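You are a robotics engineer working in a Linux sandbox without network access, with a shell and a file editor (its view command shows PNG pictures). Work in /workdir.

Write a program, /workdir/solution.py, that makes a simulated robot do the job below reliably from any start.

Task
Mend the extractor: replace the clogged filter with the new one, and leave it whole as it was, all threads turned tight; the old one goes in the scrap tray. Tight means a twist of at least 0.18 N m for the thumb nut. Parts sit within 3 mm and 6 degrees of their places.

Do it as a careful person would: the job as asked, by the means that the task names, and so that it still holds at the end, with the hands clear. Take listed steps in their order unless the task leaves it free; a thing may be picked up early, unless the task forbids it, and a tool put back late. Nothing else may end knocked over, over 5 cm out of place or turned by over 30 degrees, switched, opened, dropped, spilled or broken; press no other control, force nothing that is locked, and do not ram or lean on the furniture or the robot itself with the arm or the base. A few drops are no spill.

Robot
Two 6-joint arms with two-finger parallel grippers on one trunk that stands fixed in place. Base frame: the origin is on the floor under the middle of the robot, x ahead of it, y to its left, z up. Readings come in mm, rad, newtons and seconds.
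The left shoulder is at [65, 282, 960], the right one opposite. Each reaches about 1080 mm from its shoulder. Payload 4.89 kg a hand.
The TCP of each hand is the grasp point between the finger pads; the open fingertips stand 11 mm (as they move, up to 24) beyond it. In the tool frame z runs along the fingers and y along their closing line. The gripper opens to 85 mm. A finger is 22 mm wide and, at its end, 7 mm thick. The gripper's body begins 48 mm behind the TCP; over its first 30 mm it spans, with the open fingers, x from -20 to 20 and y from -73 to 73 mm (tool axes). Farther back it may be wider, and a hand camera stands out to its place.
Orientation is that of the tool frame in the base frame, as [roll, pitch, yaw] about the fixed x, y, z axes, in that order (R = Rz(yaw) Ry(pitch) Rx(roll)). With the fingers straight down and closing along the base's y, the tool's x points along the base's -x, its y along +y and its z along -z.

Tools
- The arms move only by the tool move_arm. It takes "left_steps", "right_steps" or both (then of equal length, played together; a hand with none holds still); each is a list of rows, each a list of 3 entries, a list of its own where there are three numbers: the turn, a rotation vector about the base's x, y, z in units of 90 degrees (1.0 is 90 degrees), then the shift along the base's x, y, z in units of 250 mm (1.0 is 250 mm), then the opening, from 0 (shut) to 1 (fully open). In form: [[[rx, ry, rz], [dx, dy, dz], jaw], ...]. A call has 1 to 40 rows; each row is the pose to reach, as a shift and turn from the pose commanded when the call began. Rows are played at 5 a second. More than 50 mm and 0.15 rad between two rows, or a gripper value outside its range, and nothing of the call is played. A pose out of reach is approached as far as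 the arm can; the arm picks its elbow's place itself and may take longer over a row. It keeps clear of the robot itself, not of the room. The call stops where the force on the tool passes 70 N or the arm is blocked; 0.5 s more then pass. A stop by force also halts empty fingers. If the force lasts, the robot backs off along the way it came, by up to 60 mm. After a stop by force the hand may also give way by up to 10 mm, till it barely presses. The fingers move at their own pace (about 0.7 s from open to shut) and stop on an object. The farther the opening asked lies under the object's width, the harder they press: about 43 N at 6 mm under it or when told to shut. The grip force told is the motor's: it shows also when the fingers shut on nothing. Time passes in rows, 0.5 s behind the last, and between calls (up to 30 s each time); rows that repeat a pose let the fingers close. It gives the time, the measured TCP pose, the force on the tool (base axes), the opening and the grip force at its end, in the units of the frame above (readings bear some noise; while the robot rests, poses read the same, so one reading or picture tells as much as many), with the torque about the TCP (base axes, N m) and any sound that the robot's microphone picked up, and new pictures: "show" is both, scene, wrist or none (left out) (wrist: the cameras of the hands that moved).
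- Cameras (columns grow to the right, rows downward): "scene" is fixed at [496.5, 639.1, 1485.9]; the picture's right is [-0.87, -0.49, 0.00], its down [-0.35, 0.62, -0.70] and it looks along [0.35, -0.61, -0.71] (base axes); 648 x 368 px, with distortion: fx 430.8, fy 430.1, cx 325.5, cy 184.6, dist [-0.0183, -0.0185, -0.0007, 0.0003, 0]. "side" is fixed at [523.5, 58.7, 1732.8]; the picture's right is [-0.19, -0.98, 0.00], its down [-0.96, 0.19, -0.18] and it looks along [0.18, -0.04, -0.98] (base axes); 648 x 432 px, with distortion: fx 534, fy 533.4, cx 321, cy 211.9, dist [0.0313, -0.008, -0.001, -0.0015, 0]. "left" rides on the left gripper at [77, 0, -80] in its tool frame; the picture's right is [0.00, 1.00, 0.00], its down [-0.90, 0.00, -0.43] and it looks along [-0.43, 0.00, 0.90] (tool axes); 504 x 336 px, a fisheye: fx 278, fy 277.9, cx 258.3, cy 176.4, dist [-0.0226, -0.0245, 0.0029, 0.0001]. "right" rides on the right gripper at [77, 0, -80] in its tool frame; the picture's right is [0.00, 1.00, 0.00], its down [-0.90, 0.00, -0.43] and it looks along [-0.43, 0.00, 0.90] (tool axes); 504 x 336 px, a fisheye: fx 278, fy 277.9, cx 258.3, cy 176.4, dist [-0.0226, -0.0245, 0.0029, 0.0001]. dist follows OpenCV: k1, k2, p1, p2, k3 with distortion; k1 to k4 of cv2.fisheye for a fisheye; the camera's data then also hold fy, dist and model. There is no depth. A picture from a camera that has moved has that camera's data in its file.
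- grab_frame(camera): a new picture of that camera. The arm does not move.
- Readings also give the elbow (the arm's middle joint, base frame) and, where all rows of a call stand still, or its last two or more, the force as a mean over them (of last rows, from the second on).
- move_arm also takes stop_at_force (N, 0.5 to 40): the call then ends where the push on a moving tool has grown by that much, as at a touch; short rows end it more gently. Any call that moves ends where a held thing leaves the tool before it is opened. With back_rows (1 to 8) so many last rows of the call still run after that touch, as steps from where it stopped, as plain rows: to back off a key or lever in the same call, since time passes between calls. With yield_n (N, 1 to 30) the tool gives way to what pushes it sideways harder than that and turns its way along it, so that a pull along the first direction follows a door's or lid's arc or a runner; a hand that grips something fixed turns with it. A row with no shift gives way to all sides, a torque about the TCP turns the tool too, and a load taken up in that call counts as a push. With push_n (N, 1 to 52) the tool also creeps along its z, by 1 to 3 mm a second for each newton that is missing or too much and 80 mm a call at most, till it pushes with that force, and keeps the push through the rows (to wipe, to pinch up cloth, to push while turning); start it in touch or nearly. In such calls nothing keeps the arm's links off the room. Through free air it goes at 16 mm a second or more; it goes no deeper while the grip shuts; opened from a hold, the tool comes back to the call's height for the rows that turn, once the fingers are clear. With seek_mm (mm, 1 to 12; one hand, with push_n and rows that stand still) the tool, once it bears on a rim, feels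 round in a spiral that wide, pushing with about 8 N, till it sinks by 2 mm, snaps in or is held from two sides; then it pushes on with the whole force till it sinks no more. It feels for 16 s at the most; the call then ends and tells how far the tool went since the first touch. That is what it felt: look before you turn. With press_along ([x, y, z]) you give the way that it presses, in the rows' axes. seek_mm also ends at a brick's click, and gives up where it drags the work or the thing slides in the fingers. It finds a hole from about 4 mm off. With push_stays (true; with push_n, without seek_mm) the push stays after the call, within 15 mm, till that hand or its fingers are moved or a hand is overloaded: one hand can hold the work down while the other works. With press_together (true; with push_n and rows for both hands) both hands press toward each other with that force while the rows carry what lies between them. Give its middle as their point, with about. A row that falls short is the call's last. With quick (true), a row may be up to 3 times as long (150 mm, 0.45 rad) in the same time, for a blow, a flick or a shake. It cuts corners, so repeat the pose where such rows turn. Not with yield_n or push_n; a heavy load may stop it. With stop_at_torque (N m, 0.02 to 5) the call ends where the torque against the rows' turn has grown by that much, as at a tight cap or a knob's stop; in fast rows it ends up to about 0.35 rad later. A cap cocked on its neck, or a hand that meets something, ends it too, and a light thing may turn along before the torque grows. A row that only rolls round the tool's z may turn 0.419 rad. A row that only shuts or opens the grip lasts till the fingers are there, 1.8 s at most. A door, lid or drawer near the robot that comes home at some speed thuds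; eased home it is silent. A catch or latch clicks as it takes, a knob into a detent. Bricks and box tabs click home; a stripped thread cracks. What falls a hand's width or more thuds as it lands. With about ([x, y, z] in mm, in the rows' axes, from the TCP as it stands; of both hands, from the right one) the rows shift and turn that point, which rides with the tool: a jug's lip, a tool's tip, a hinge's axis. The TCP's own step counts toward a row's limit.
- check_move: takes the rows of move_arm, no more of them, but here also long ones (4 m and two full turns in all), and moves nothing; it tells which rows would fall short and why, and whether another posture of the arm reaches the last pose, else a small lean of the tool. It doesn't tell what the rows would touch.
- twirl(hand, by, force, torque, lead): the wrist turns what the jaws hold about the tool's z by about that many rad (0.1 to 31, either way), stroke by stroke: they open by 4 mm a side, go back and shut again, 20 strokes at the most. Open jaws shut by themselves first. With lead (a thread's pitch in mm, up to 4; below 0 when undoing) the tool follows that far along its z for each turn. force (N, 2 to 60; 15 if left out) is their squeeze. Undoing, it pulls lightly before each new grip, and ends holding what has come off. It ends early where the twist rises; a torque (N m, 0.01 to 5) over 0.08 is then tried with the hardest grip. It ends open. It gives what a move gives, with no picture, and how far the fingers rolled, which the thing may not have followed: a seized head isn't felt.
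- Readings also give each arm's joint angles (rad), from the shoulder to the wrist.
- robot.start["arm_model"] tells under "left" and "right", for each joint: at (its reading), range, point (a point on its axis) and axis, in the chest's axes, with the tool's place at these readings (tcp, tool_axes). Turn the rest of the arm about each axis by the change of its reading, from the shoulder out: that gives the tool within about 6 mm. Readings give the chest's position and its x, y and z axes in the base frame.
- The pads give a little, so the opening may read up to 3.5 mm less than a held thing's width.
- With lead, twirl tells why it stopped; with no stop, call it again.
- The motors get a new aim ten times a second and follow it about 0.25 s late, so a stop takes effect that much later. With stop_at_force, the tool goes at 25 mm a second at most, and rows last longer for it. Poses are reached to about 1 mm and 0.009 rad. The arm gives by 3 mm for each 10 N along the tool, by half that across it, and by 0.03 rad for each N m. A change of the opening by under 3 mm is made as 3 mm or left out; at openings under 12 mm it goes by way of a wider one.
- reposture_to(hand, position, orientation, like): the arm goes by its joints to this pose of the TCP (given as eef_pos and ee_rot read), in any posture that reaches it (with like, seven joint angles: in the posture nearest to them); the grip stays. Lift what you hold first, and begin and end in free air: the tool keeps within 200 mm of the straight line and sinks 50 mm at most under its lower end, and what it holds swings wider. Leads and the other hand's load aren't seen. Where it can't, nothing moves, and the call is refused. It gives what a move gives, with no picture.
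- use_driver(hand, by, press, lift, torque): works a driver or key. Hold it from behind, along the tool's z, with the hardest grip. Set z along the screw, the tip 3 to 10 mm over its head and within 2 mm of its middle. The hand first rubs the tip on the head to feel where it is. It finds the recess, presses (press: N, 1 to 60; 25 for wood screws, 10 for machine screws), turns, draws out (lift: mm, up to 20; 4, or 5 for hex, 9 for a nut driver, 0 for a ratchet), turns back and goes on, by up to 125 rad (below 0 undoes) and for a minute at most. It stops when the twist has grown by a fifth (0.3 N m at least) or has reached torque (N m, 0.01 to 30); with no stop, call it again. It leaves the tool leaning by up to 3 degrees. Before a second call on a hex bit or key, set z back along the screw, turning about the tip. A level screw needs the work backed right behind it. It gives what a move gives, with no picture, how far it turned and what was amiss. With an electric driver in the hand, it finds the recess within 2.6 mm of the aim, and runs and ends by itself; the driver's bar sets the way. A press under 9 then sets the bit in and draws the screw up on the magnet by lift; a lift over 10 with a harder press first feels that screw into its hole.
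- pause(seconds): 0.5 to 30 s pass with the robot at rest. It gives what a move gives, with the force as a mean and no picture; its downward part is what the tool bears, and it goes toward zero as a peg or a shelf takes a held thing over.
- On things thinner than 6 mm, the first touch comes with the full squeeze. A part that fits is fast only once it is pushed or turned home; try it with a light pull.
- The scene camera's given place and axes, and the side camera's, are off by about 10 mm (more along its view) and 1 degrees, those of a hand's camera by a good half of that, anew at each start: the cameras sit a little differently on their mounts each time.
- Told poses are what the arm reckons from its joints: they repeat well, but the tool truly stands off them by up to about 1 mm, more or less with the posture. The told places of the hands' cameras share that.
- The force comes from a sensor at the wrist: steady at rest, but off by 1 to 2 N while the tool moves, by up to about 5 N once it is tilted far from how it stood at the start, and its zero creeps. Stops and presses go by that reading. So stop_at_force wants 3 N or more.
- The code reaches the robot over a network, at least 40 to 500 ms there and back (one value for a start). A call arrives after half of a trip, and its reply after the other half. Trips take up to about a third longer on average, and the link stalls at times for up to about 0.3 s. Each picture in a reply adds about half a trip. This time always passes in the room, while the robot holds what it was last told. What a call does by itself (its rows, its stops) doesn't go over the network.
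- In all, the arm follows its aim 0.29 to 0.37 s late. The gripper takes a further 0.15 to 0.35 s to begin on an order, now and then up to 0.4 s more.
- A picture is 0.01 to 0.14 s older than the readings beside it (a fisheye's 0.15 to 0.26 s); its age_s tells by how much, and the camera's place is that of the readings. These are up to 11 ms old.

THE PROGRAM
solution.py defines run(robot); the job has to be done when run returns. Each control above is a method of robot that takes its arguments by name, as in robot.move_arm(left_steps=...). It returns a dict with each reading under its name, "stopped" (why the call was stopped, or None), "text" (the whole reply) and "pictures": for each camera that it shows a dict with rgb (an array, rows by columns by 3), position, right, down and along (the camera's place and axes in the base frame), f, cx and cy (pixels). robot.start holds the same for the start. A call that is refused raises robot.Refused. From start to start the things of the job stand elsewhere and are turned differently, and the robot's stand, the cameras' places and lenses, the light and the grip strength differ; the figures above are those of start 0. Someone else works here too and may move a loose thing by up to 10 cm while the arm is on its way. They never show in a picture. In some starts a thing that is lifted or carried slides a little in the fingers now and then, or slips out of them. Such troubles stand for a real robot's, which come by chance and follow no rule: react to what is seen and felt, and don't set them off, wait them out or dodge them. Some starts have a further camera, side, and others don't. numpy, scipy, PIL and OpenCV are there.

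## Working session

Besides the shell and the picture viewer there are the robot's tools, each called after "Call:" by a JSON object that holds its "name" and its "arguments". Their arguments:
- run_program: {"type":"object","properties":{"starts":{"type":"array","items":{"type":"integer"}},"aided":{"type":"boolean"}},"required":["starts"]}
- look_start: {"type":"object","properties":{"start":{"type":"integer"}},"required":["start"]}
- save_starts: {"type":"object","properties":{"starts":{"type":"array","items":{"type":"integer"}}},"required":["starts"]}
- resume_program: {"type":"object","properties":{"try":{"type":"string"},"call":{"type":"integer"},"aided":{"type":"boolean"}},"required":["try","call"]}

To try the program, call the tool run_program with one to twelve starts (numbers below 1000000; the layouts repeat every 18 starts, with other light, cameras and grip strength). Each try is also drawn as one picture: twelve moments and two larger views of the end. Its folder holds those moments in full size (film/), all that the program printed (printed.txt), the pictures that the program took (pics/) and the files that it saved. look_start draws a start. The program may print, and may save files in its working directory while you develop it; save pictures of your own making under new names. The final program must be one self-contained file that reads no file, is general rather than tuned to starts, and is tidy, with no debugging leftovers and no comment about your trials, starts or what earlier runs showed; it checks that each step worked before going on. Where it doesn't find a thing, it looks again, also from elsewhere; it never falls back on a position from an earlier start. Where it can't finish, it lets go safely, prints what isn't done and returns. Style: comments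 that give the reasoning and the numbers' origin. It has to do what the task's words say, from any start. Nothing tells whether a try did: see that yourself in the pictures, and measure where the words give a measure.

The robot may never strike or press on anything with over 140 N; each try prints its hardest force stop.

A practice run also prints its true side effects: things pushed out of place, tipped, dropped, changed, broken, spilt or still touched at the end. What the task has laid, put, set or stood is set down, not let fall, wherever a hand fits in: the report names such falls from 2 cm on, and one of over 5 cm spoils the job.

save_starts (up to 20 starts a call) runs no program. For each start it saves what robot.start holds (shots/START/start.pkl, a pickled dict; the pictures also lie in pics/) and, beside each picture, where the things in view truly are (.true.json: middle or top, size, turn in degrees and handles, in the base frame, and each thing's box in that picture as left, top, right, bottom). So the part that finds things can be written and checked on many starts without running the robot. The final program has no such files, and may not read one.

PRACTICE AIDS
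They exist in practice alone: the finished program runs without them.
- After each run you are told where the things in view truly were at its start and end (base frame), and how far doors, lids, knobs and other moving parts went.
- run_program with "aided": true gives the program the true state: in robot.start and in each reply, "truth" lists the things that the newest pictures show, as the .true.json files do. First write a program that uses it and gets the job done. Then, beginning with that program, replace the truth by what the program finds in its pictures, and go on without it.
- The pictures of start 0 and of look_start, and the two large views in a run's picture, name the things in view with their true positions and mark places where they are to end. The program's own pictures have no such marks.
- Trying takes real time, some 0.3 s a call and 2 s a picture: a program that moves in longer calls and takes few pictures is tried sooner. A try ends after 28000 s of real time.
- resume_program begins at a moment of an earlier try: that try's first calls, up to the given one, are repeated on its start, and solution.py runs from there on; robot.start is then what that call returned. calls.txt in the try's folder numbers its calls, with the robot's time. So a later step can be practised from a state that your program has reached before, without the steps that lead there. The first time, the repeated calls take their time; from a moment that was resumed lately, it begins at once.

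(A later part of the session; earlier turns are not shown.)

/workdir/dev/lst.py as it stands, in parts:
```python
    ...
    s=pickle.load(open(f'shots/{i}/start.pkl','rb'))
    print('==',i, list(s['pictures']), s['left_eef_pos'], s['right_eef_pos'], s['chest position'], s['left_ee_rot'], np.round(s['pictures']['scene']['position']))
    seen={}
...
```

View /workdir/dev/m_side0.png

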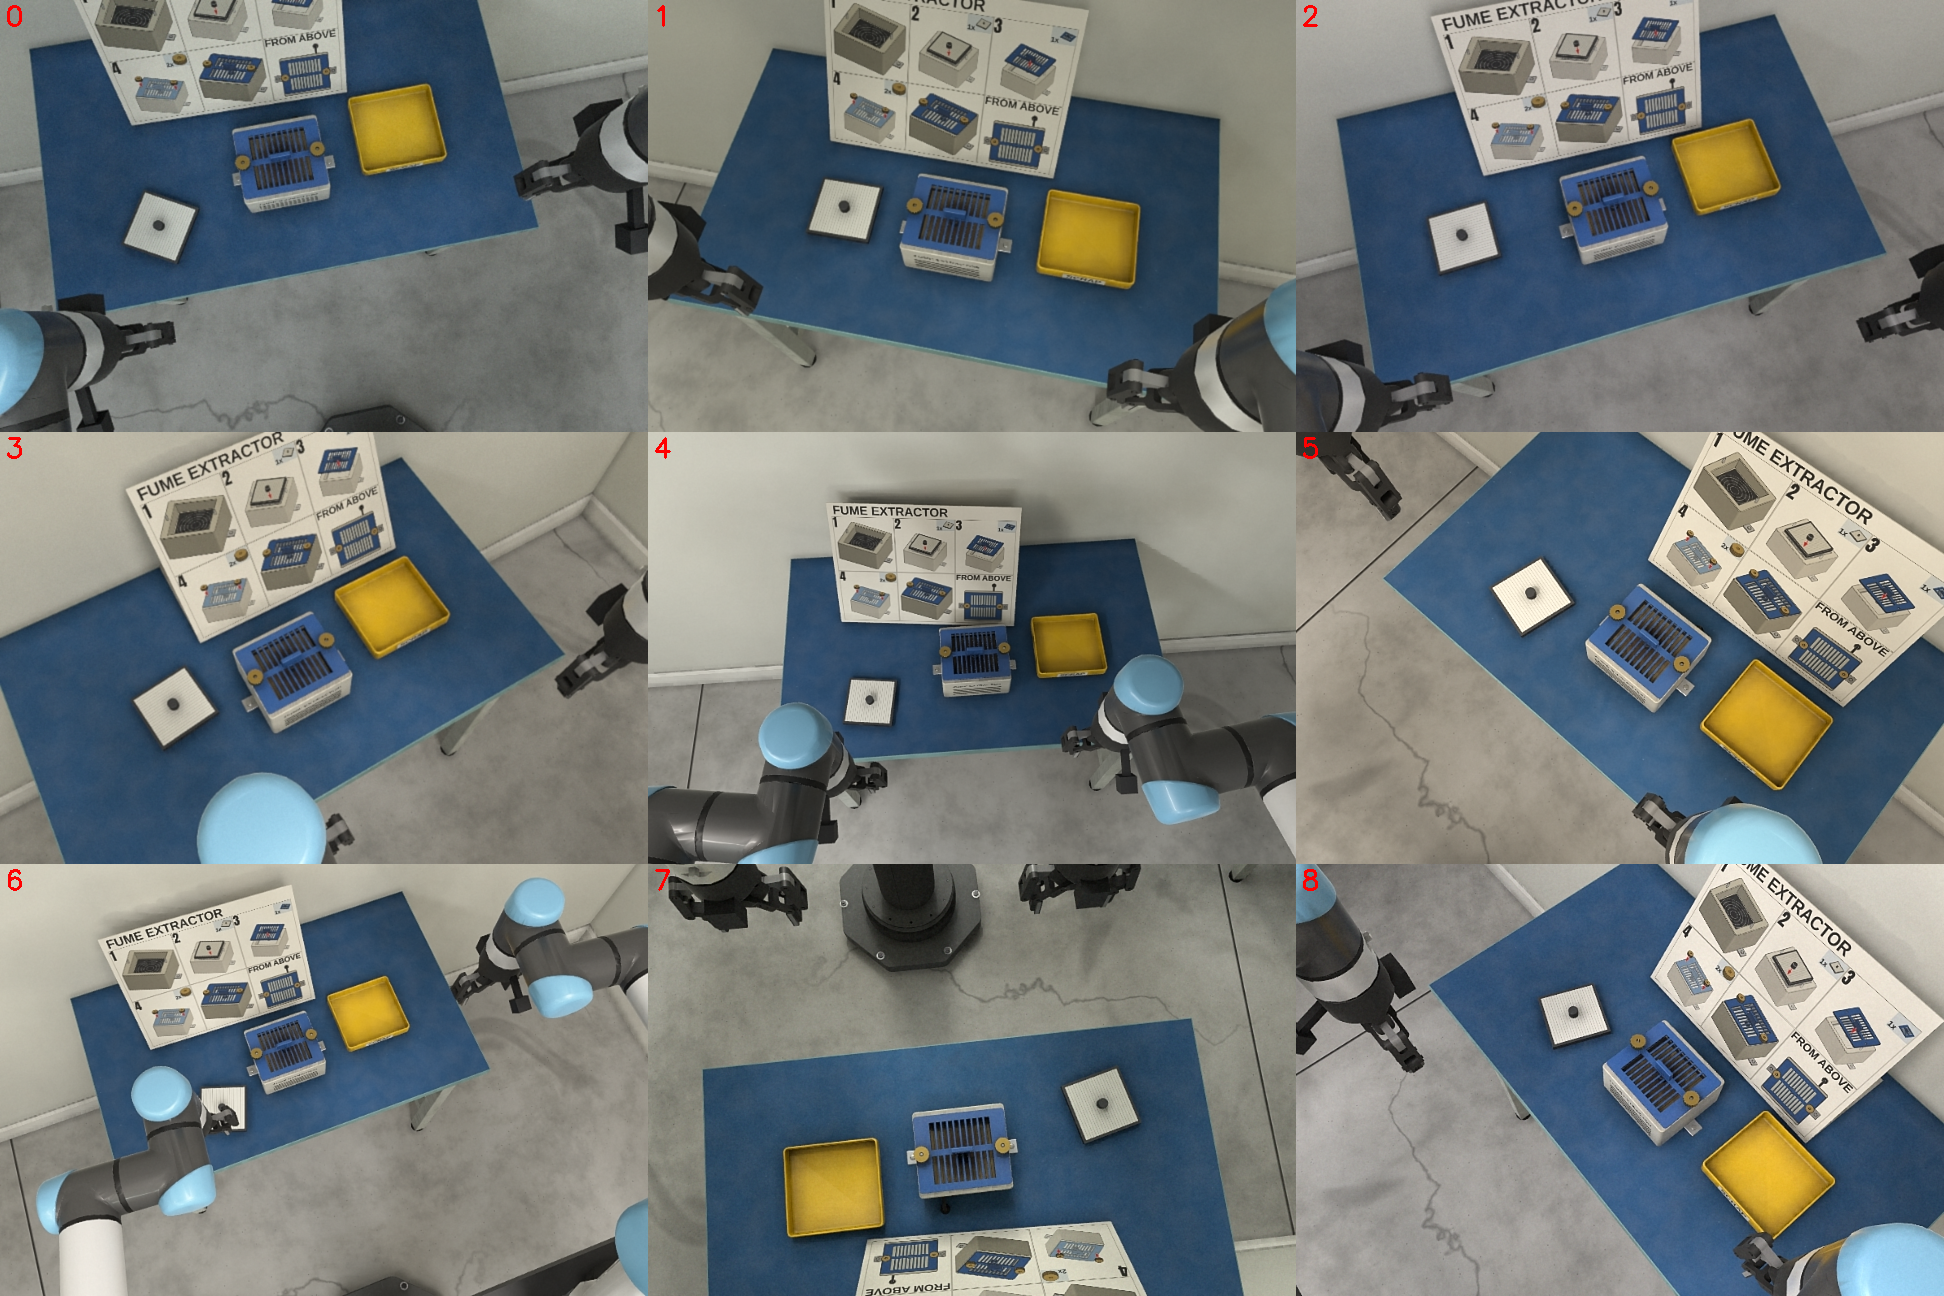

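View /workdir/dev/m_scene0.png

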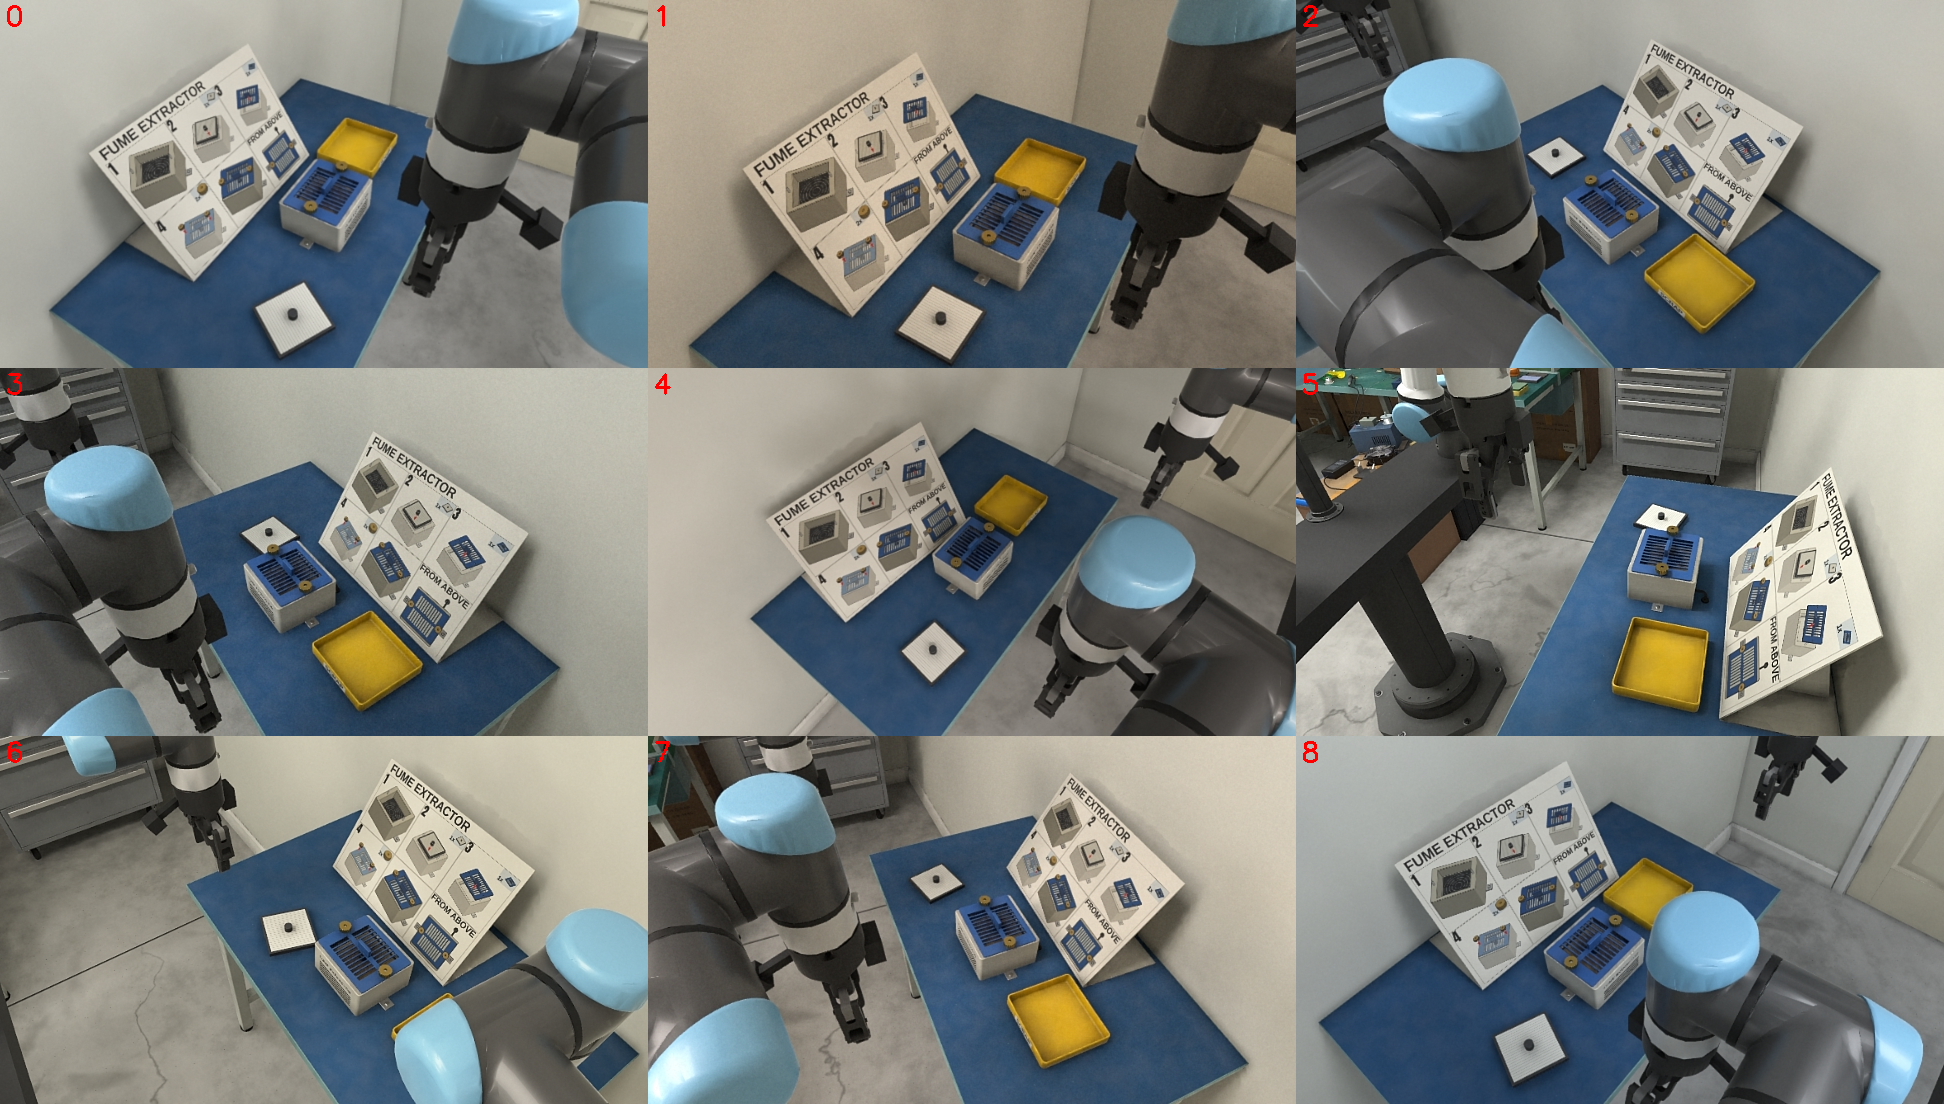

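```bash
cd /workdir; cat > dev/base.py <<'E'
import numpy as np, cv2, pickle, time
from scipy.spatial.transform import Rotation as Rot
DOWN = np.diag([-1.0, 1.0, -1.0])
def down(yaw=0.0, pitch=0.0):
    return Rot.from_euler('z', yaw, degrees=True).as_matrix() @ Rot.from_euler('y', -pitch, degrees=True).as_matrix() @ DOWN
class Ex:
    def __init__(s, robot):
        s.r = robot; s.last = robot.start; s.jaw = {h: min(1,robot.start[h+'_finger_gap']/85) for h in ('left','right')}; s.shots=[]
    def pose(s, h):
        return np.array(s.last[h+'_eef_pos']), Rot.from_euler('xyz', s.last[h+'_ee_rot']).as_matrix()
    def rep(s,h,tag=''):
        l=s.last
        print(tag, 't',l['time_s'], h, l[h+'_eef_pos'], l[h+'_ee_rot'], 'F',l[h+'_force'],'T',l[h+'_torque'],'gap',l[h+'_finger_gap'],l[h+'_grip_force'],'stop',l['stopped'], [x for x in l['text'].split('\n') if not x.startswith(('left_','right_','time_s','chest'))])
    def go(s, h, p=None, R=None, jaw=None, step=35, hold=1, tag='', **kw):
        p0, R0 = s.pose(h)
        p = p0 if p is None else np.array(p, float); R = R0 if R is None else R
        if jaw is not None: s.jaw[h] = jaw/85
        rv = Rot.from_matrix(R @ R0.T).as_rotvec(); d = p - p0
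        n = int(max(1, np.ceil(np.linalg.norm(d)/step), np.ceil(np.linalg.norm(rv)/0.13)))
        rows = [[list(rv*k/n/(np.pi/2)), list(d*k/n/250), s.jaw[h]] for k in range(1, n+1)]
        rows += [rows[-1]]*hold
        s.last = s.r.move_arm(**{h+'_steps': rows}, **kw); s.rep(h,tag)
        return s.last
    def shot(s, cam, tag=''):
        r = s.r.grab_frame(camera=cam)
        s.shots.append(dict(tag=tag, cam=cam, pic=r['pictures'][cam], state={k:v for k,v in s.last.items() if k!='pictures'}, truth=r.get('truth')))
        pickle.dump(s.shots, open('shots.pkl','wb'))
        return r
E
cat dev/base.py > solution.py; cat >> solution.py <<'E'
def run(robot):
    e = Ex(robot)
    e.go('left', [760,80,1000], down(0)); r=e.shot('left'); print(r.keys(), r['text'])
    e.go('left', [850,150,980], down(0,15)); e.shot('left')
    e.go('left', [850,250,980], down(0,15)); e.shot('left')
    e.go('left', [807,80,920], down(0)); e.shot('left')
    e.go('left', [807,146,880], down(0)); e.shot('left')
    e.go('left', [807,146,880], down(-45)); e.shot('left')
    e.go('left', [807,146,880], down(-90)); e.shot('left')
    e.go('left', [770,146,880], down(0,35)); e.shot('left')
    e.go('left', [742,323,880], down(0)); e.shot('left')
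    e.go('left', [742,323,810], down(0)); e.shot('left')
    print(robot.check_move(left_steps=[[[0,0,0],[115/250,-393/250,0],1]]))
E
```

```text
(no output)
```

Call:
{"name": "run_program", "arguments": {"starts": [0], "aided": true}}

```text
start 0: the program ran to its end; ended at 28 s after 21 calls; force stops 0; side effects: none; picture: runs/002_start0/film.png
truly, at the start (base frame, mm): new filter middle [742.0, 323.0, 753.0], turned -120.0 degrees; filter grille middle [807.0, 80.0, 832.0], turned -90.0 degrees; thumb nut middle [807.0, 146.0, 831.0], turned -90.0 degrees; thumb nut middle [807.0, 15.0, 831.0], turned -90.0 degrees; clogged filter middle [807.0, 80.0, 803.0], turned -90.0 degrees; scrap tray top [842.0, -145.0, 744.0], turned -90.0 degrees; scrap tray middle [842.0, -145.0, 754.0], turned -90.0 degrees
truly, at the end (base frame, mm): new filter middle [742.0, 323.0, 753.0], turned -120.0 degrees; filter grille middle [807.0, 80.0, 832.0], turned -90.0 degrees; thumb nut middle [807.0, 146.0, 831.0], turned -90.0 degrees; thumb nut middle [807.0, 15.0, 831.0], turned -90.0 degrees; clogged filter middle [807.0, 80.0, 803.0], turned -90.0 degrees; scrap tray top [842.0, -145.0, 744.0], turned -90.0 degrees; extractor leaflet middle [1040.0, 139.0, 873.0], turned -91.0 degrees; scrap tray middle [842.0, -145.0, 754.0], turned -90.0 degrees
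-0.01, -0.06, 0.01] gap 85.1 0.1 stop None ["left joints allow a turn about the tool's z of: [2.443, -3.665]"]
 t 18.3 left [807.2, 145.9, 879.9] [3.138, 0.0, 1.566] F [0.8, 0.0, -0.1] T [-0.01, 0.1, 0.0] gap 85.1 0.0 stop None ["left joints allow a turn about the tool's z of: [1.571, -4.363]"]
 t 22.4 left [769.4, 145.7, 880.1] [-3.14, 0.612, -3.138] F [0.4, -1.4, 0.5] T [0.18, 0.07, 0.21] gap 85.1 0.1 stop None ["left joints allow a turn about the tool's z of: [3.142, -2.793]"]
 t 25.1 left [741.8, 323.2, 880.3] [-3.14, -0.002, 3.14] F [0.0, 0.1, 0.3] T [-0.02, -0.01, 0.0] gap 85.1 0.0 stop None ["left joints allow a turn about the tool's z of: [2.967, -2.967]"]
 t 27.3 left [742.0, 322.8, 810.0] [3.138, 0.005, 3.14] F [0.4, 0.1, 0.2] T [-0.02, 0.06, 0.01] gap 85.1 0.1 stop None ["left joints allow a turn about the tool's z of: [2.967, -2.967]"]
{'stopped': None, 'text': 'left hand would fall short: row 1 (row 1: joint 3 at its end (1 is at the shoulder); short by 17.0 mm and 0.0 rad; no clear posture reaches the last pose from here; it does with the tool turned by [0.0, -0.524, 0.0] rad about the base axes)', 'left hand would fall short': 'row 1 (row 1: joint 3 at its end (1 is at the shoulder); short by 17.0 mm and 0.0 rad; no clear posture reaches the last pose from here; it does with the tool turned by [0.0, -0.524, 0.0] rad about the base axes)', 'truth': [{'name': 'new filter', 'centre': [742.0, 323.0, 753.0], 'size': [110.0, 110.0, 27.0], 'yaw': -120.0, 'tilt': 0, 'foot_top_z': [740.0, 767.0]}, {'name': 'filter grille', 'centre': [807.0, 80.0, 832.0], 'size': [150.0, 124.0, 24.0], 'yaw': -90.0, 'tilt': 0, 'foot_top_z': [820.0, 844.0]}, {'name': 'thumb nut', 'centre': [807.0, 146.0, 831.0], 'size': [26.0, 26.0, 15.0], 'yaw': -90.0, 'tilt': 0, 'foot_top_z': [824.0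, 839.0]}, {'name': 'thumb nut', 'centre': [807.0, 15.0, 831.0], 'size': [26.0, 26.0, 15.0], 'yaw': -90.0, 'tilt': 0, 'foot_top_z': [824.0, 839.0]}, {'name': 'clogged filter', 'centre': [807.0, 80.0, 803.0], 'size': [110.0, 110.0, 27.0], 'yaw': -90.0, 'tilt': 0, 'foot_top_z': [790.0, 817.0]}, {'name': 'scrap tray', 'top': [842.0, -145.0, 744.0], 'size': [150.0, 140.0], 'yaw': -90.0}, {'name': 'extractor leaflet', 'centre': [1040.0, 139.0, 873.0], 'size': [420.0, 193.0, 265.0], 'yaw': -91.0, 'tilt': 0, 'foot_top_z': [740.0, 1005.0]}, {'name': 'scrap tray', 'centre': [842.0, -145.0, 754.0], 'size': [160.0, 150.0, 28.0], 'yaw': -90.0, 'tilt': 0, 'foot_top_z': [740.0, 768.0]}], 'pictures': {}}
```

```bash
cd /workdir; ls runs/002_start0 runs/002_start0/pics; cat runs/002_start0/printed.txt | cut -c1-400 | head -12; cat > dev/grid.py <<'E'
import sys, cv2, numpy as np
out=sys.argv[1]; cols=int(sys.argv[2]); sc=float(sys.argv[3]); fs=sys.argv[4:]
ims=[cv2.resize(cv2.imread(f),None,fx=sc,fy=sc,interpolation=cv2.INTER_CUBIC if sc>1 else cv2.INTER_AREA) for f in fs]
H=max(i.shape[0] for i in ims); W=max(i.shape[1] for i in ims)
ims=[cv2.copyMakeBorder(i,0,H-i.shape[0],0,W-i.shape[1],0) for i in ims]
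for i,f in zip(ims,fs): cv2.putText(i,f.split('/')[-1],(5,15),0,0.5,(0,0,255),1)
while len(ims)%cols: ims.append(np.zeros_like(ims[0]))
cv2.imwrite(out,np.vstack([np.hstack(ims[r:r+cols]) for r in range(0,len(ims),cols)]))
E
```

```text
runs/002_start0:
calls.txt
film
film.png
pics
printed.txt
shots.pkl
solution.py

runs/002_start0/pics:
000_left.json
000_left.png
000_right.json
000_right.png
000_scene.json
000_scene.png
000_side.json
000_side.png
002_left.json
002_left.png
005_left.json
005_left.png
007_left.json
007_left.png
009_left.json
009_left.png
012_left.json
012_left.png
014_left.json
014_left.png
017_left.json
017_left.png
019_left.json
019_left.png
022_left.json
022_left.png
024_left.json
024_left.png
 t 3.1 left [759.4, 79.7, 999.6] [3.14, -0.002, 3.142] F [0.6, 0.0, -0.2] T [-0.01, 0.08, 0.01] gap 85.1 0.0 stop None ["left joints allow a turn about the tool's z of: [3.316, -2.793]"]
dict_keys(['stopped', 'text', 'taken', 'truth', 'pictures']) taken
 t 5.5 left [850.5, 150.9, 980.2] [-3.14, 0.264, -3.142] F [0.2, -0.7, 0.2] T [0.09, 0.01, 0.06] gap 85.1 0.1 stop None ["left joints allow a turn about the tool's z of: [3.142, -2.793]"]
 t 7.6 left [850.1, 250.1, 980.3] [3.141, 0.264, -3.142] F [0.2, -1.6, 0.8] T [0.22, 0.04, 0.09] gap 85.1 0.0 stop None ["left joints allow a turn about the tool's z of: [2.967, -2.967]"]
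 t 10.3 left [806.7, 79.5, 920.3] [3.142, -0.002, -3.141] F [-0.3, 0.4, 0.7] T [-0.05, -0.05, 0.01] gap 85.1 0.0 stop None ["left joints allow a turn about the tool's z of: [3.316, -2.793]"]
 t 12.4 left [807.4, 146.3, 879.5] [-3.14, -0.002, -3.141] F [-0.1, 0.3, 0.7] T [-0.05, -0.03, 0.01] gap 85.1 0.1 stop None ["left joints allow a turn about the tool's z of: [3.142, -2.793]"]
 t 15.3 left [807.2, 146.0, 879.9] [-3.14, -0.002, 2.358] F [-0.3, 0.1, -0.2] T [-0.01, -0.06, 0.01] gap 85.1 0.1 stop None ["left joints allow a turn about the tool's z of: [2.443, -3.665]"]
 t 18.3 left [807.2, 145.9, 879.9] [3.138, 0.0, 1.566] F [0.8, 0.0, -0.1] T [-0.01, 0.1, 0.0] gap 85.1 0.0 stop None ["left joints allow a turn about the tool's z of: [1.571, -4.363]"]
 t 22.4 left [769.4, 145.7, 880.1] [-3.14, 0.612, -3.138] F [0.4, -1.4, 0.5] T [0.18, 0.07, 0.21] gap 85.1 0.1 stop None ["left joints allow a turn about the tool's z of: [3.142, -2.793]"]
 t 25.1 left [741.8, 323.2, 880.3] [-3.14, -0.002, 3.14] F [0.0, 0.1, 0.3] T [-0.02, -0.01, 0.0] gap 85.1 0.0 stop None ["left joints allow a turn about the tool's z of: [2.967, -2.967]"]
 t 27.3 left [742.0, 322.8, 810.0] [3.138, 0.005, 3.14] F [0.4, 0.1, 0.2] T [-0.02, 0.06, 0.01] gap 85.1 0.1 stop None ["left joints allow a turn about the tool's z of: [2.967, -2.967]"]
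{'stopped': None, 'text': 'left hand would fall short: row 1 (row 1: joint 3 at its end (1 is at the shoulder); short by 17.0 mm and 0.0 rad; no clear posture reaches the last pose from here; it does with the tool turned by [0.0, -0.524, 0.0] rad about the base axes)', 'left hand would fall short': 'row 1 (row 1: joint 3 at its end (1 is at the shoulder); short by 17.0 mm and 0.0 rad; no clear pos
```

```bash
cd /workdir; P=runs/002_start0/pics; python3 dev/grid.py dev/g.png 3 1.3 $P/002_left.png $P/005_left.png $P/009_left.png $P/012_left.png $P/017_left.png $P/019_left.png $P/022_left.png $P/024_left.png $P/007_left.png
```

```text
(no output)
```

View /workdir/dev/g.png

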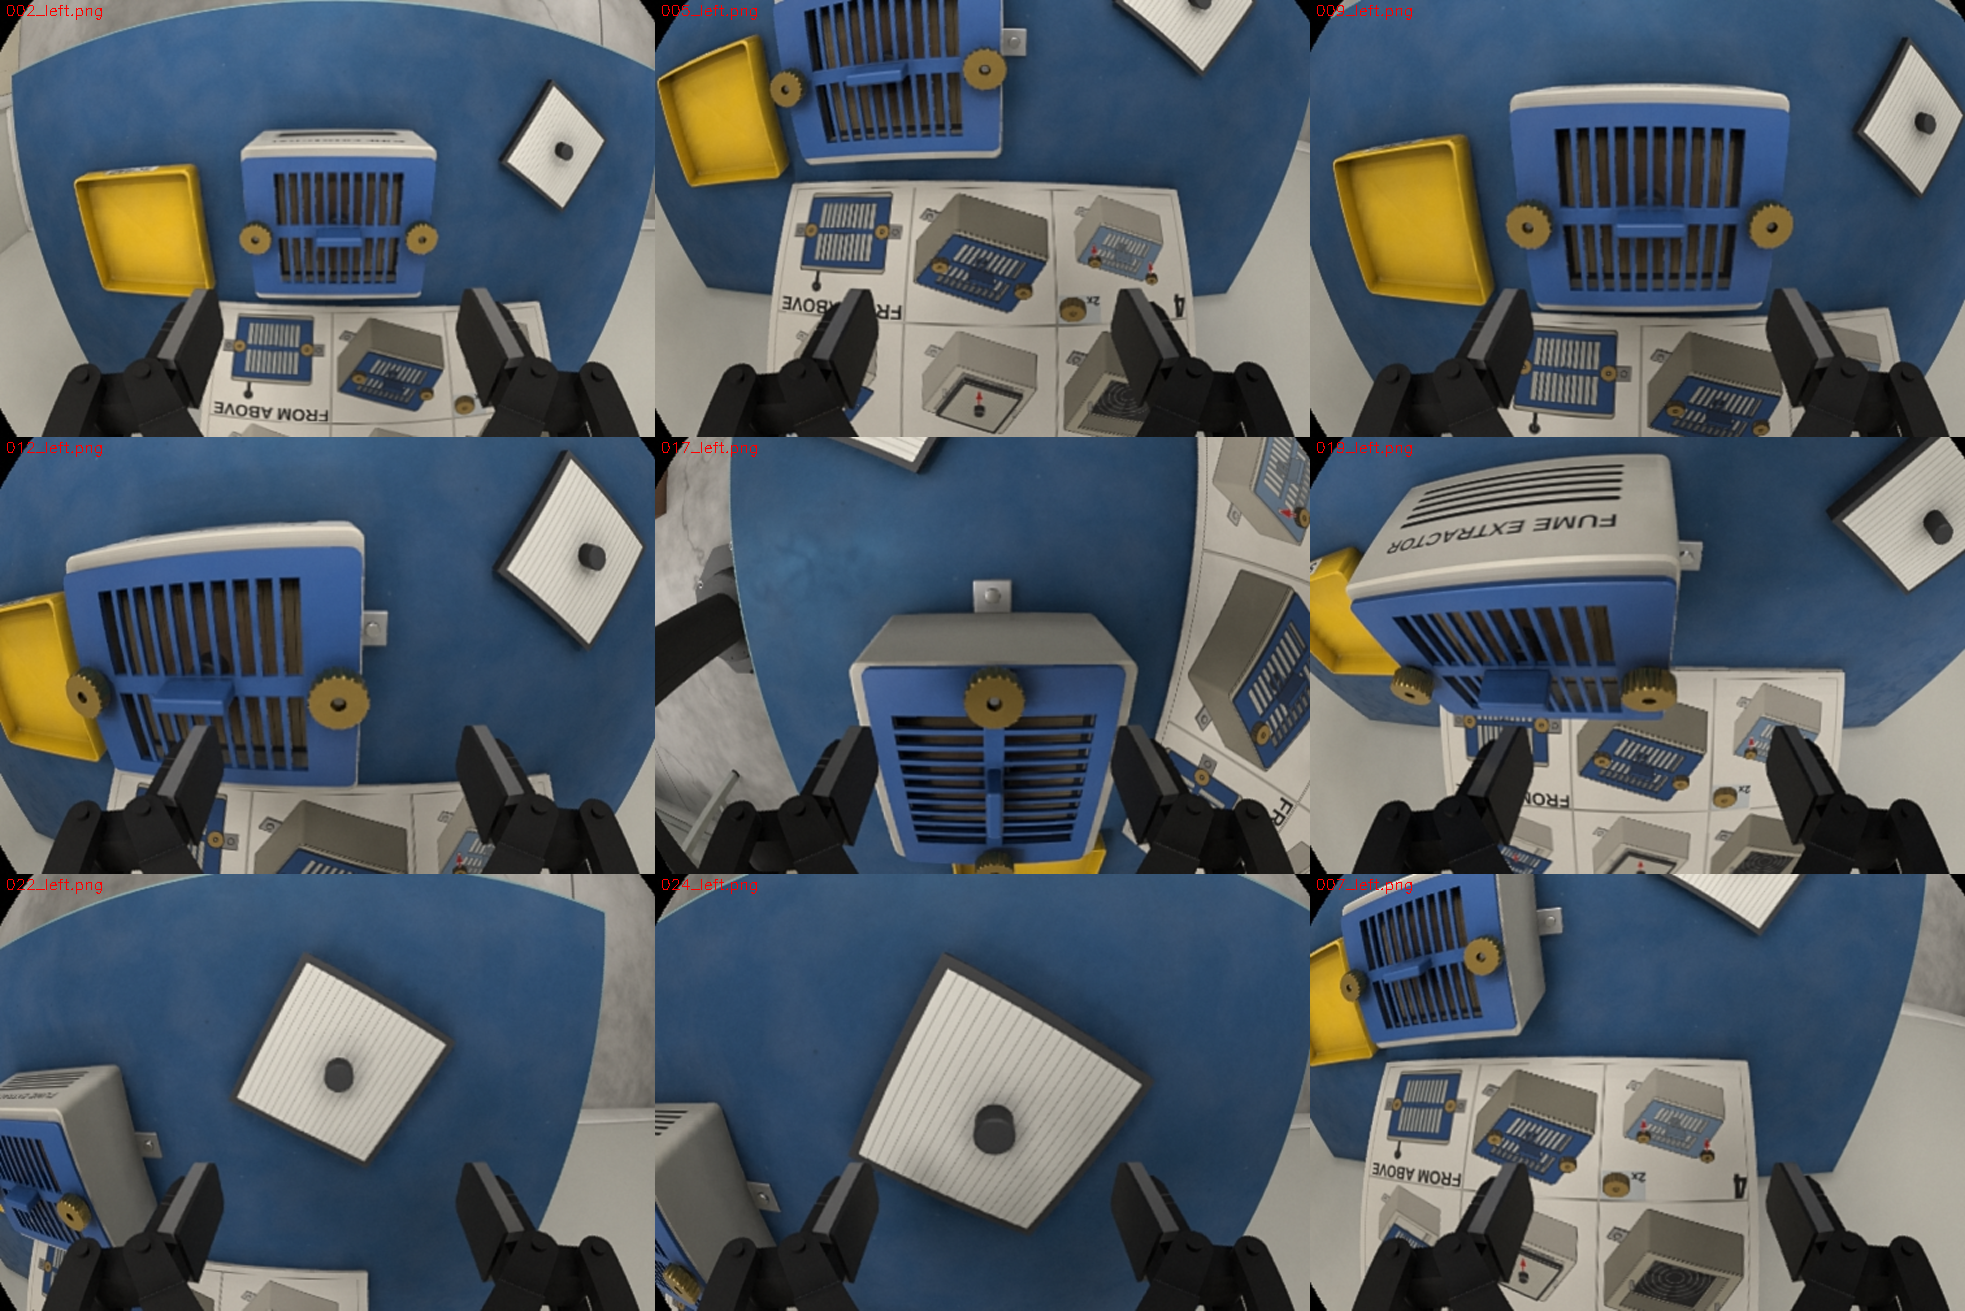

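```bash
cd /workdir; cat dev/base.py > solution.py; cat >> solution.py <<'E'
def run(robot):
    e = Ex(robot); h='left'
    # fingertip reach at several openings
    e.go(h, [720,200,900], down(0), jaw=26)
    for j in (26,16,6,40):
        e.go(h, [720,200,772], down(0), jaw=j, hold=4)
        e.go(h, [720,200,752], down(0), step=1, stop_at_force=4, tag=f'touch {j}')
    e.go(h, [720,200,900], down(0), jaw=40)
    e.go(h, [807,145.5,880], down(0), jaw=40)
    e.go(h, [807,145.5,848.5], down(0), jaw=40); e.shot(h)
    e.go(h, None, jaw=20, hold=5); e.shot(h)
    for i in range(3):
        e.last = robot.twirl(hand=h, by=-12, lead=-1.0, force=30, torque=1.0); e.rep(h,'twirl'); e.shot(h)
        print([t for t in e.shots[-1]['truth'] if 'nut' in t['name']])
        if 'come' in e.last['text'] or 'off' in e.last['text']: break
E
```

```text
(no output)
```

Call:
{"name": "run_program", "arguments": {"starts": [0], "aided": true}}

```text
start 0: the program ran to its end; ended at 224 s after 21 calls; force stops 0; side effects: none; picture: runs/003_start0/film.png
truly, at the start (base frame, mm): new filter middle [742.0, 323.0, 753.0], turned -120.0 degrees; filter grille middle [807.0, 80.0, 832.0], turned -90.0 degrees; thumb nut middle [807.0, 146.0, 831.0], turned -90.0 degrees; thumb nut middle [807.0, 15.0, 831.0], turned -90.0 degrees; clogged filter middle [807.0, 80.0, 803.0], turned -90.0 degrees; scrap tray top [842.0, -145.0, 744.0], turned -90.0 degrees; scrap tray middle [842.0, -145.0, 754.0], turned -90.0 degrees
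truly, at the end (base frame, mm): new filter middle [742.0, 323.0, 753.0], turned -120.0 degrees; filter grille middle [807.0, 80.0, 832.0], turned -90.0 degrees; thumb nut middle [807.0, 145.0, 837.0], turned 172.0 degrees; thumb nut middle [807.0, 14.0, 831.0], turned -90.0 degrees; clogged filter middle [807.0, 80.0, 803.0], turned -90.0 degrees; scrap tray top [842.0, -145.0, 744.0], turned -90.0 degrees; extractor leaflet middle [1040.0, 139.0, 873.0], turned -91.0 degrees; scrap tray middle [842.0, -145.0, 754.0], turned -90.0 degrees
p stopped in row 14 (left hand): the force on the tool changed by as much as was asked; the commanded pose now lies on the row's line, as far along as the tool got ["left joints allow a turn about the tool's z of: [3.142, -2.793]", "stopped in row 14 (left hand): the force on the tool changed by as much as was asked; the commanded pose now lies on the row's line, as far along as the tool got"]
 t 25.6 left [720.2, 199.9, 899.3] [-3.14, 0.002, 3.138] F [0.3, -0.1, 0.0] T [0.02, 0.04, -0.01] gap 40.1 0.1 stop None ["left joints allow a turn about the tool's z of: [3.142, -2.793]"]
 t 27.4 left [806.6, 145.2, 880.6] [-3.14, 0.002, 3.138] F [0.3, -0.1, -0.1] T [0.01, 0.04, 0.0] gap 40.1 0.1 stop None ["left joints allow a turn about the tool's z of: [3.142, -2.793]"]
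 t 28.7 left [807.0, 146.0, 848.0] [3.134, -0.002, -3.136] F [0.1, -0.2, 0.4] T [0.04, 0.01, 0.01] gap 40.1 0.0 stop None ["left joints allow a turn about the tool's z of: [3.142, -2.793]"]
 t 31.6 left [807.1, 145.7, 848.1] [3.136, -0.001, -3.136] F [0.1, -0.5, 0.0] T [0.02, 0.01, 0.02] gap 26.0 33.1 stop None ["left joints allow a turn about the tool's z of: [3.142, -2.793]"]
twirl t 101.4 left [807.1, 145.6, 850.5] [3.135, -0.003, 2.573] F [-0.8, -0.3, -0.3] T [0.03, -0.12, 0.0] gap 38.4 0.1 stop None ['fingers rolled: -12.008', 'strokes: 6']
[{'name': 'thumb nut', 'centre': [807.0, 145.0, 833.0], 'size': [26.0, 26.0, 15.0], 'yaw': -123.0, 'tilt': 0, 'foot_top_z': [826.0, 841.0]}, {'name': 'thumb nut', 'centre': [807.0, 14.0, 831.0], 'size': [26.0, 26.0, 15.0], 'yaw': -90.0, 'tilt': 0, 'foot_top_z': [824.0, 839.0]}]
twirl t 157.9 left [807.1, 145.9, 852.4] [3.129, 0.016, -1.141] F [0.2, 0.2, 0.5] T [-0.04, 0.03, 0.0] gap 38.4 0.1 stop None ['fingers rolled: -12.008', 'strokes: 5']
[{'name': 'thumb nut', 'centre': [807.0, 146.0, 835.0], 'size': [26.0, 26.0, 15.0], 'yaw': -156.0, 'tilt': 0, 'foot_top_z': [828.0, 843.0]}, {'name': 'thumb nut', 'centre': [807.0, 14.0, 831.0], 'size': [26.0, 26.0, 15.0], 'yaw': -90.0, 'tilt': 0, 'foot_top_z': [824.0, 839.0]}]
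twirl t 223.4 left [807.1, 145.2, 854.5] [3.119, 0.005, -1.709] F [-0.2, 0.3, 0.4] T [-0.06, -0.03, 0.0] gap 38.4 0.1 stop None ['fingers rolled: -12.008', 'strokes: 5']
[{'name': 'thumb nut', 'centre': [807.0, 145.0, 837.0], 'size': [26.0, 26.0, 15.0], 'yaw': 172.0, 'tilt': 0, 'foot_top_z': [830.0, 845.0]}, {'name': 'thumb nut', 'centre': [807.0, 14.0, 831.0], 'size': [26.0, 26.0, 15.0], 'yaw': -90.0, 'tilt': 0, 'foot_top_z': [824.0, 839.0]}]
```

```bash
cd /workdir; grep touch runs/003_start0/printed.txt | cut -c1-140; cat runs/003_start0/calls.txt | tail -12 | cut -c1-200; ls runs/003_start0/pics/*png; python3 dev/grid.py dev/g.png 3 1.3 $(ls runs/003_start0/pics/*png | tail -5)
```

```text
touch 26 t 8.4 left [720.5, 200.2, 763.7] [-3.138, 0.0, -3.14] F [0.5, -0.5, 1.0] T [0.1, 0.06, 0.0] gap 26.0 0.2 stop stopped in row 12 (le
touch 16 t 13.2 left [720.0, 199.9, 764.0] [3.138, -0.004, -3.14] F [0.6, 0.0, 0.8] T [-0.01, 0.05, 0.01] gap 16.0 0.1 stop stopped in row 1
touch 6 t 18.3 left [720.1, 200.1, 764.1] [-3.14, 0.003, 3.138] F [0.1, 0.0, 0.6] T [0.0, -0.03, 0.01] gap 6.1 0.1 stop stopped in row 12 (l
touch 40 t 23.7 left [719.9, 199.8, 762.2] [3.141, -0.004, -3.138] F [0.8, 0.0, 1.5] T [0.04, 0.09, 0.0] gap 40.1 0.3 stop stopped in row 14
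10 25.6 s move_arm
11 27.4 s move_arm
12 28.7 s move_arm
13 29.0 s grab_frame
14 31.6 s move_arm
15 31.9 s grab_frame
16 101.4 s twirl
17 101.7 s grab_frame
18 157.9 s twirl
19 158.2 s grab_frame
20 223.4 s twirl
21 223.7 s grab_frame
runs/003_start0/pics/000_left.png
runs/003_start0/pics/000_right.png
runs/003_start0/pics/000_scene.png
runs/003_start0/pics/000_side.png
runs/003_start0/pics/017_left.png
runs/003_start0/pics/020_left.png
runs/003_start0/pics/023_left.png
runs/003_start0/pics/026_left.png
runs/003_start0/pics/029_left.png
```

View /workdir/dev/g.png

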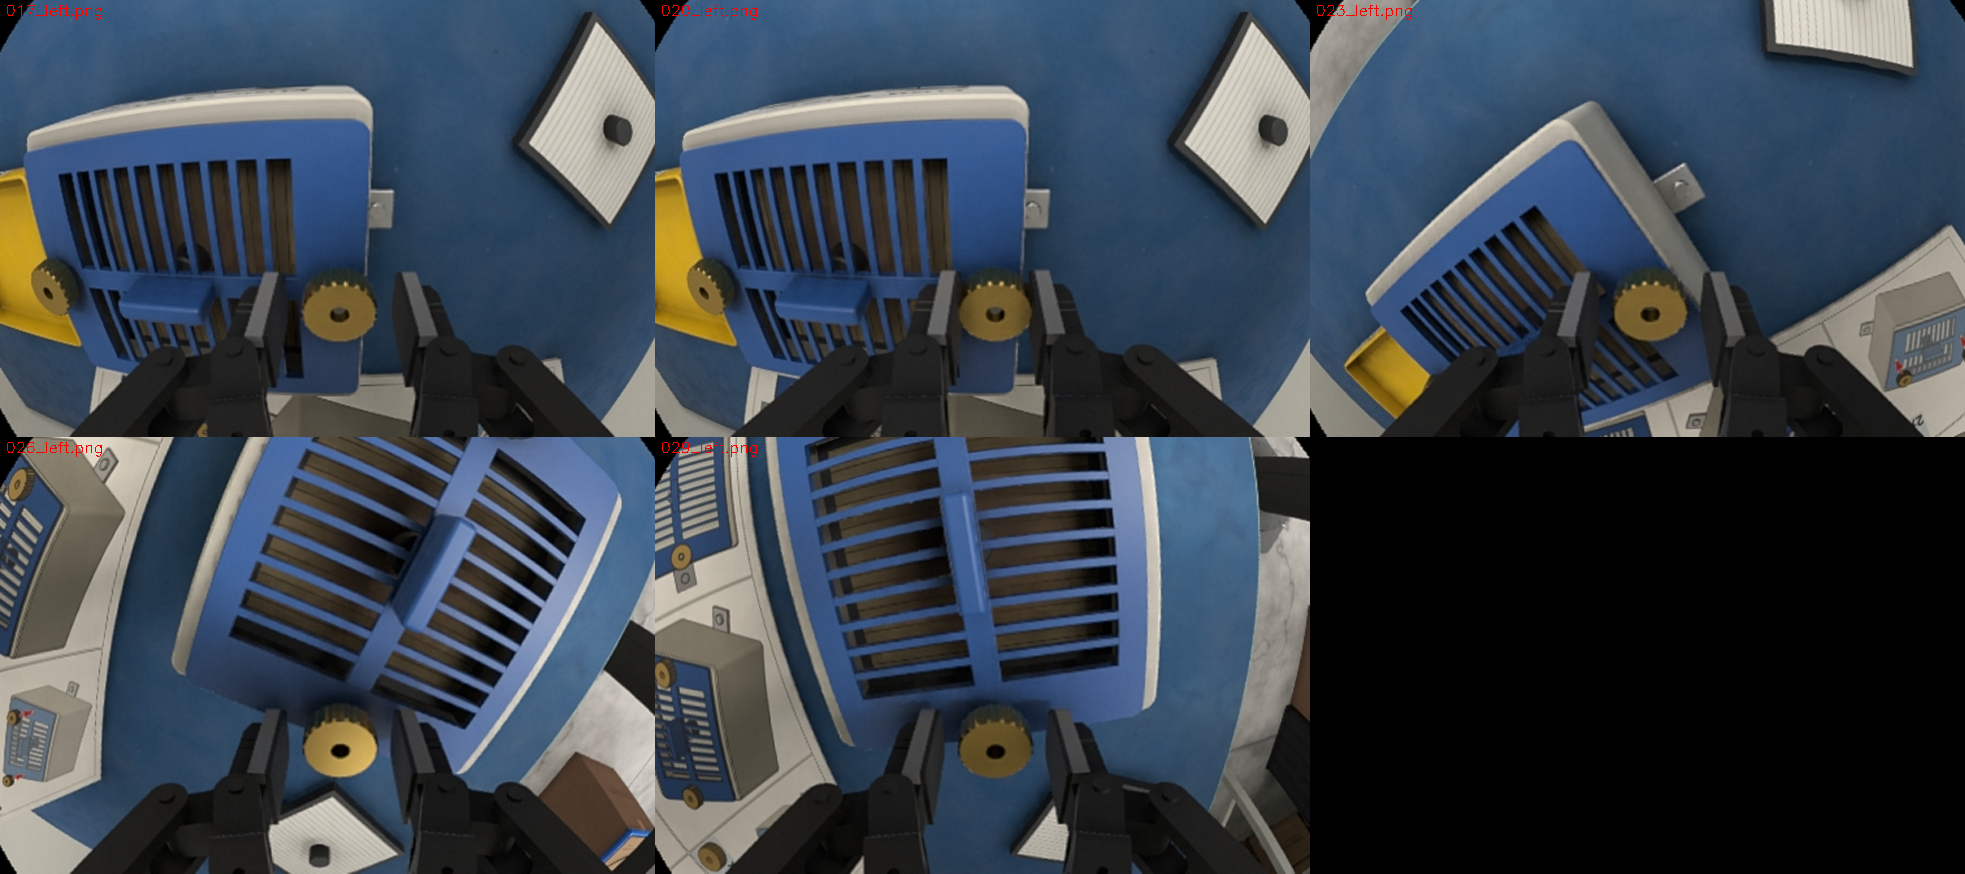

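```bash
cd /workdir; sed -i "s/if not x.startswith(('left_','right_','time_s','chest'))/if not x.startswith(('left_','right_','time_s','chest','left joints','right joints','stopped in'))/; s/'stop',l\['stopped'\]/'stop',(l['stopped'] or '')[:110]/" dev/base.py
cat >> dev/base.py <<'E'
    def tru(s, name):
        print('   TRUTH', [(t['centre'],t['yaw'],t['tilt']) for t in s.shots[-1]['truth'] if name in t['name'] and 'centre' in t])
E
cat dev/base.py > solution.py; cat >> solution.py <<'E'
def run(robot):
    e = Ex(robot); h='left'
E
cat > /tmp/x.py <<'E'
E
python3 - <<'E'
s=open('/workdir/solution.py').read()
s=s.replace("    e = Ex(robot); h='left'\n","""    st=robot.pause(seconds=0.5); robot.start.update(st)
    e = Ex(robot); h='left'
    for i in range(3):
        e.last = robot.twirl(hand=h, by=-20, lead=-1.0, force=30, torque=1.0); e.rep(h,'twirl'); e.shot(h); e.tru('nut')
        print(e.last.keys())
        if e.last[h+'_finger_gap']<30: break
    p,R=e.pose(h)
    e.go(h, p+[0,0,30], jaw=15); e.shot(h); e.tru('nut')
    e.go(h, [807,145.5,890], down(0)); e.shot(h); e.tru('nut')
    e.go(h, [770,145.5,890], down(0,35)); e.shot(h); e.tru('nut')
""")
open('/workdir/solution.py','w').write(s)
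E
```

```text
(no output)
```

Call:
{"name": "resume_program", "arguments": {"try": "runs/003_start0", "call": 20, "aided": true}}

```text
start 0: the program ran to its end; ended at 303 s after 9 calls; force stops 0; side effects: fx nut0 is still touched; picture: runs/004_start0/film.png
truly, at the start (base frame, mm): new filter middle [742.0, 323.0, 753.0], turned -120.0 degrees; filter grille middle [807.0, 80.0, 832.0], turned -90.0 degrees; thumb nut middle [807.0, 146.0, 831.0], turned -90.0 degrees; thumb nut middle [807.0, 15.0, 831.0], turned -90.0 degrees; clogged filter middle [807.0, 80.0, 803.0], turned -90.0 degrees; scrap tray top [842.0, -145.0, 744.0], turned -90.0 degrees; scrap tray middle [842.0, -145.0, 754.0], turned -90.0 degrees
truly, at the end (base frame, mm): new filter middle [742.0, 323.0, 753.0], turned -120.0 degrees; filter grille middle [807.0, 80.0, 832.0], turned -90.0 degrees; thumb nut middle [782.0, 145.0, 874.0], turned 178.0 degrees; thumb nut middle [807.0, 14.0, 831.0], turned -90.0 degrees; clogged filter middle [807.0, 80.0, 803.0], turned -90.0 degrees; scrap tray top [842.0, -145.0, 744.0], turned -90.0 degrees; extractor leaflet middle [1040.0, 139.0, 873.0], turned -91.0 degrees; scrap tray middle [842.0, -145.0, 754.0], turned -90.0 degrees
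twirl t 296.3 left [807.6, 145.6, 861.9] [3.122, -0.007, -2.672] F [0.1, 0.3, -0.1] T [-0.04, 0.01, 0.01] gap 26.0 42.9 stop it has come off its thread and is still held ['fingers rolled: -8.395', 'strokes: 7', 'stopped: it has come off its thread and is still held']
   TRUTH [([807.0, 146.0, 842.0], -155.0, 1), ([807.0, 14.0, 831.0], -90.0, 0)]
dict_keys(['stopped', 'text', 'time_s', 'left_eef_pos', 'left_ee_rot', 'left_force', 'left_torque', 'left_finger_gap', 'left_grip_force', 'left_joint angles', 'left_elbow', 'right_eef_pos', 'right_ee_rot', 'right_force', 'right_torque', 'right_finger_gap', 'right_grip_force', 'right_joint angles', 'right_elbow', 'chest position', 'chest axes', 'fingers rolled', 'strokes', 'truth', 'pictures'])
 t 298.1 left [807.6, 145.8, 892.3] [3.122, -0.007, -2.672] F [-0.1, 0.1, -0.7] T [0.0, -0.02, 0.0] gap 26.0 43.1 stop  []
   TRUTH [([807.0, 146.0, 873.0], -155.0, 1), ([807.0, 14.0, 831.0], -90.0, 0)]
 t 300.5 left [806.4, 145.5, 890.0] [-3.137, -0.002, -3.138] F [-0.2, -0.1, -0.2] T [0.02, -0.03, 0.01] gap 26.0 43.2 stop  []
   TRUTH [([806.0, 145.0, 871.0], 179.0, 1), ([807.0, 14.0, 831.0], -90.0, 0)]
 t 303.0 left [770.6, 145.1, 890.4] [3.133, 0.618, 3.134] F [0.5, -1.3, -0.4] T [0.17, 0.08, 0.2] gap 26.0 43.1 stop  []
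   TRUTH [([782.0, 145.0, 874.0], 178.0, 36), ([807.0, 14.0, 831.0], -90.0, 0)]
```

```bash
cd /workdir; python3 dev/grid.py dev/g.png 2 1.6 $(ls runs/004_start0/pics/*png | tail -4); cat runs/004_start0/calls.txt | tail -10
```

```text
20 223.4 s twirl
21 224.7 s pause
22 296.3 s twirl
23 296.6 s grab_frame
24 298.1 s move_arm
25 298.3 s grab_frame
26 300.5 s move_arm
27 300.7 s grab_frame
28 303.0 s move_arm
29 303.2 s grab_frame
```

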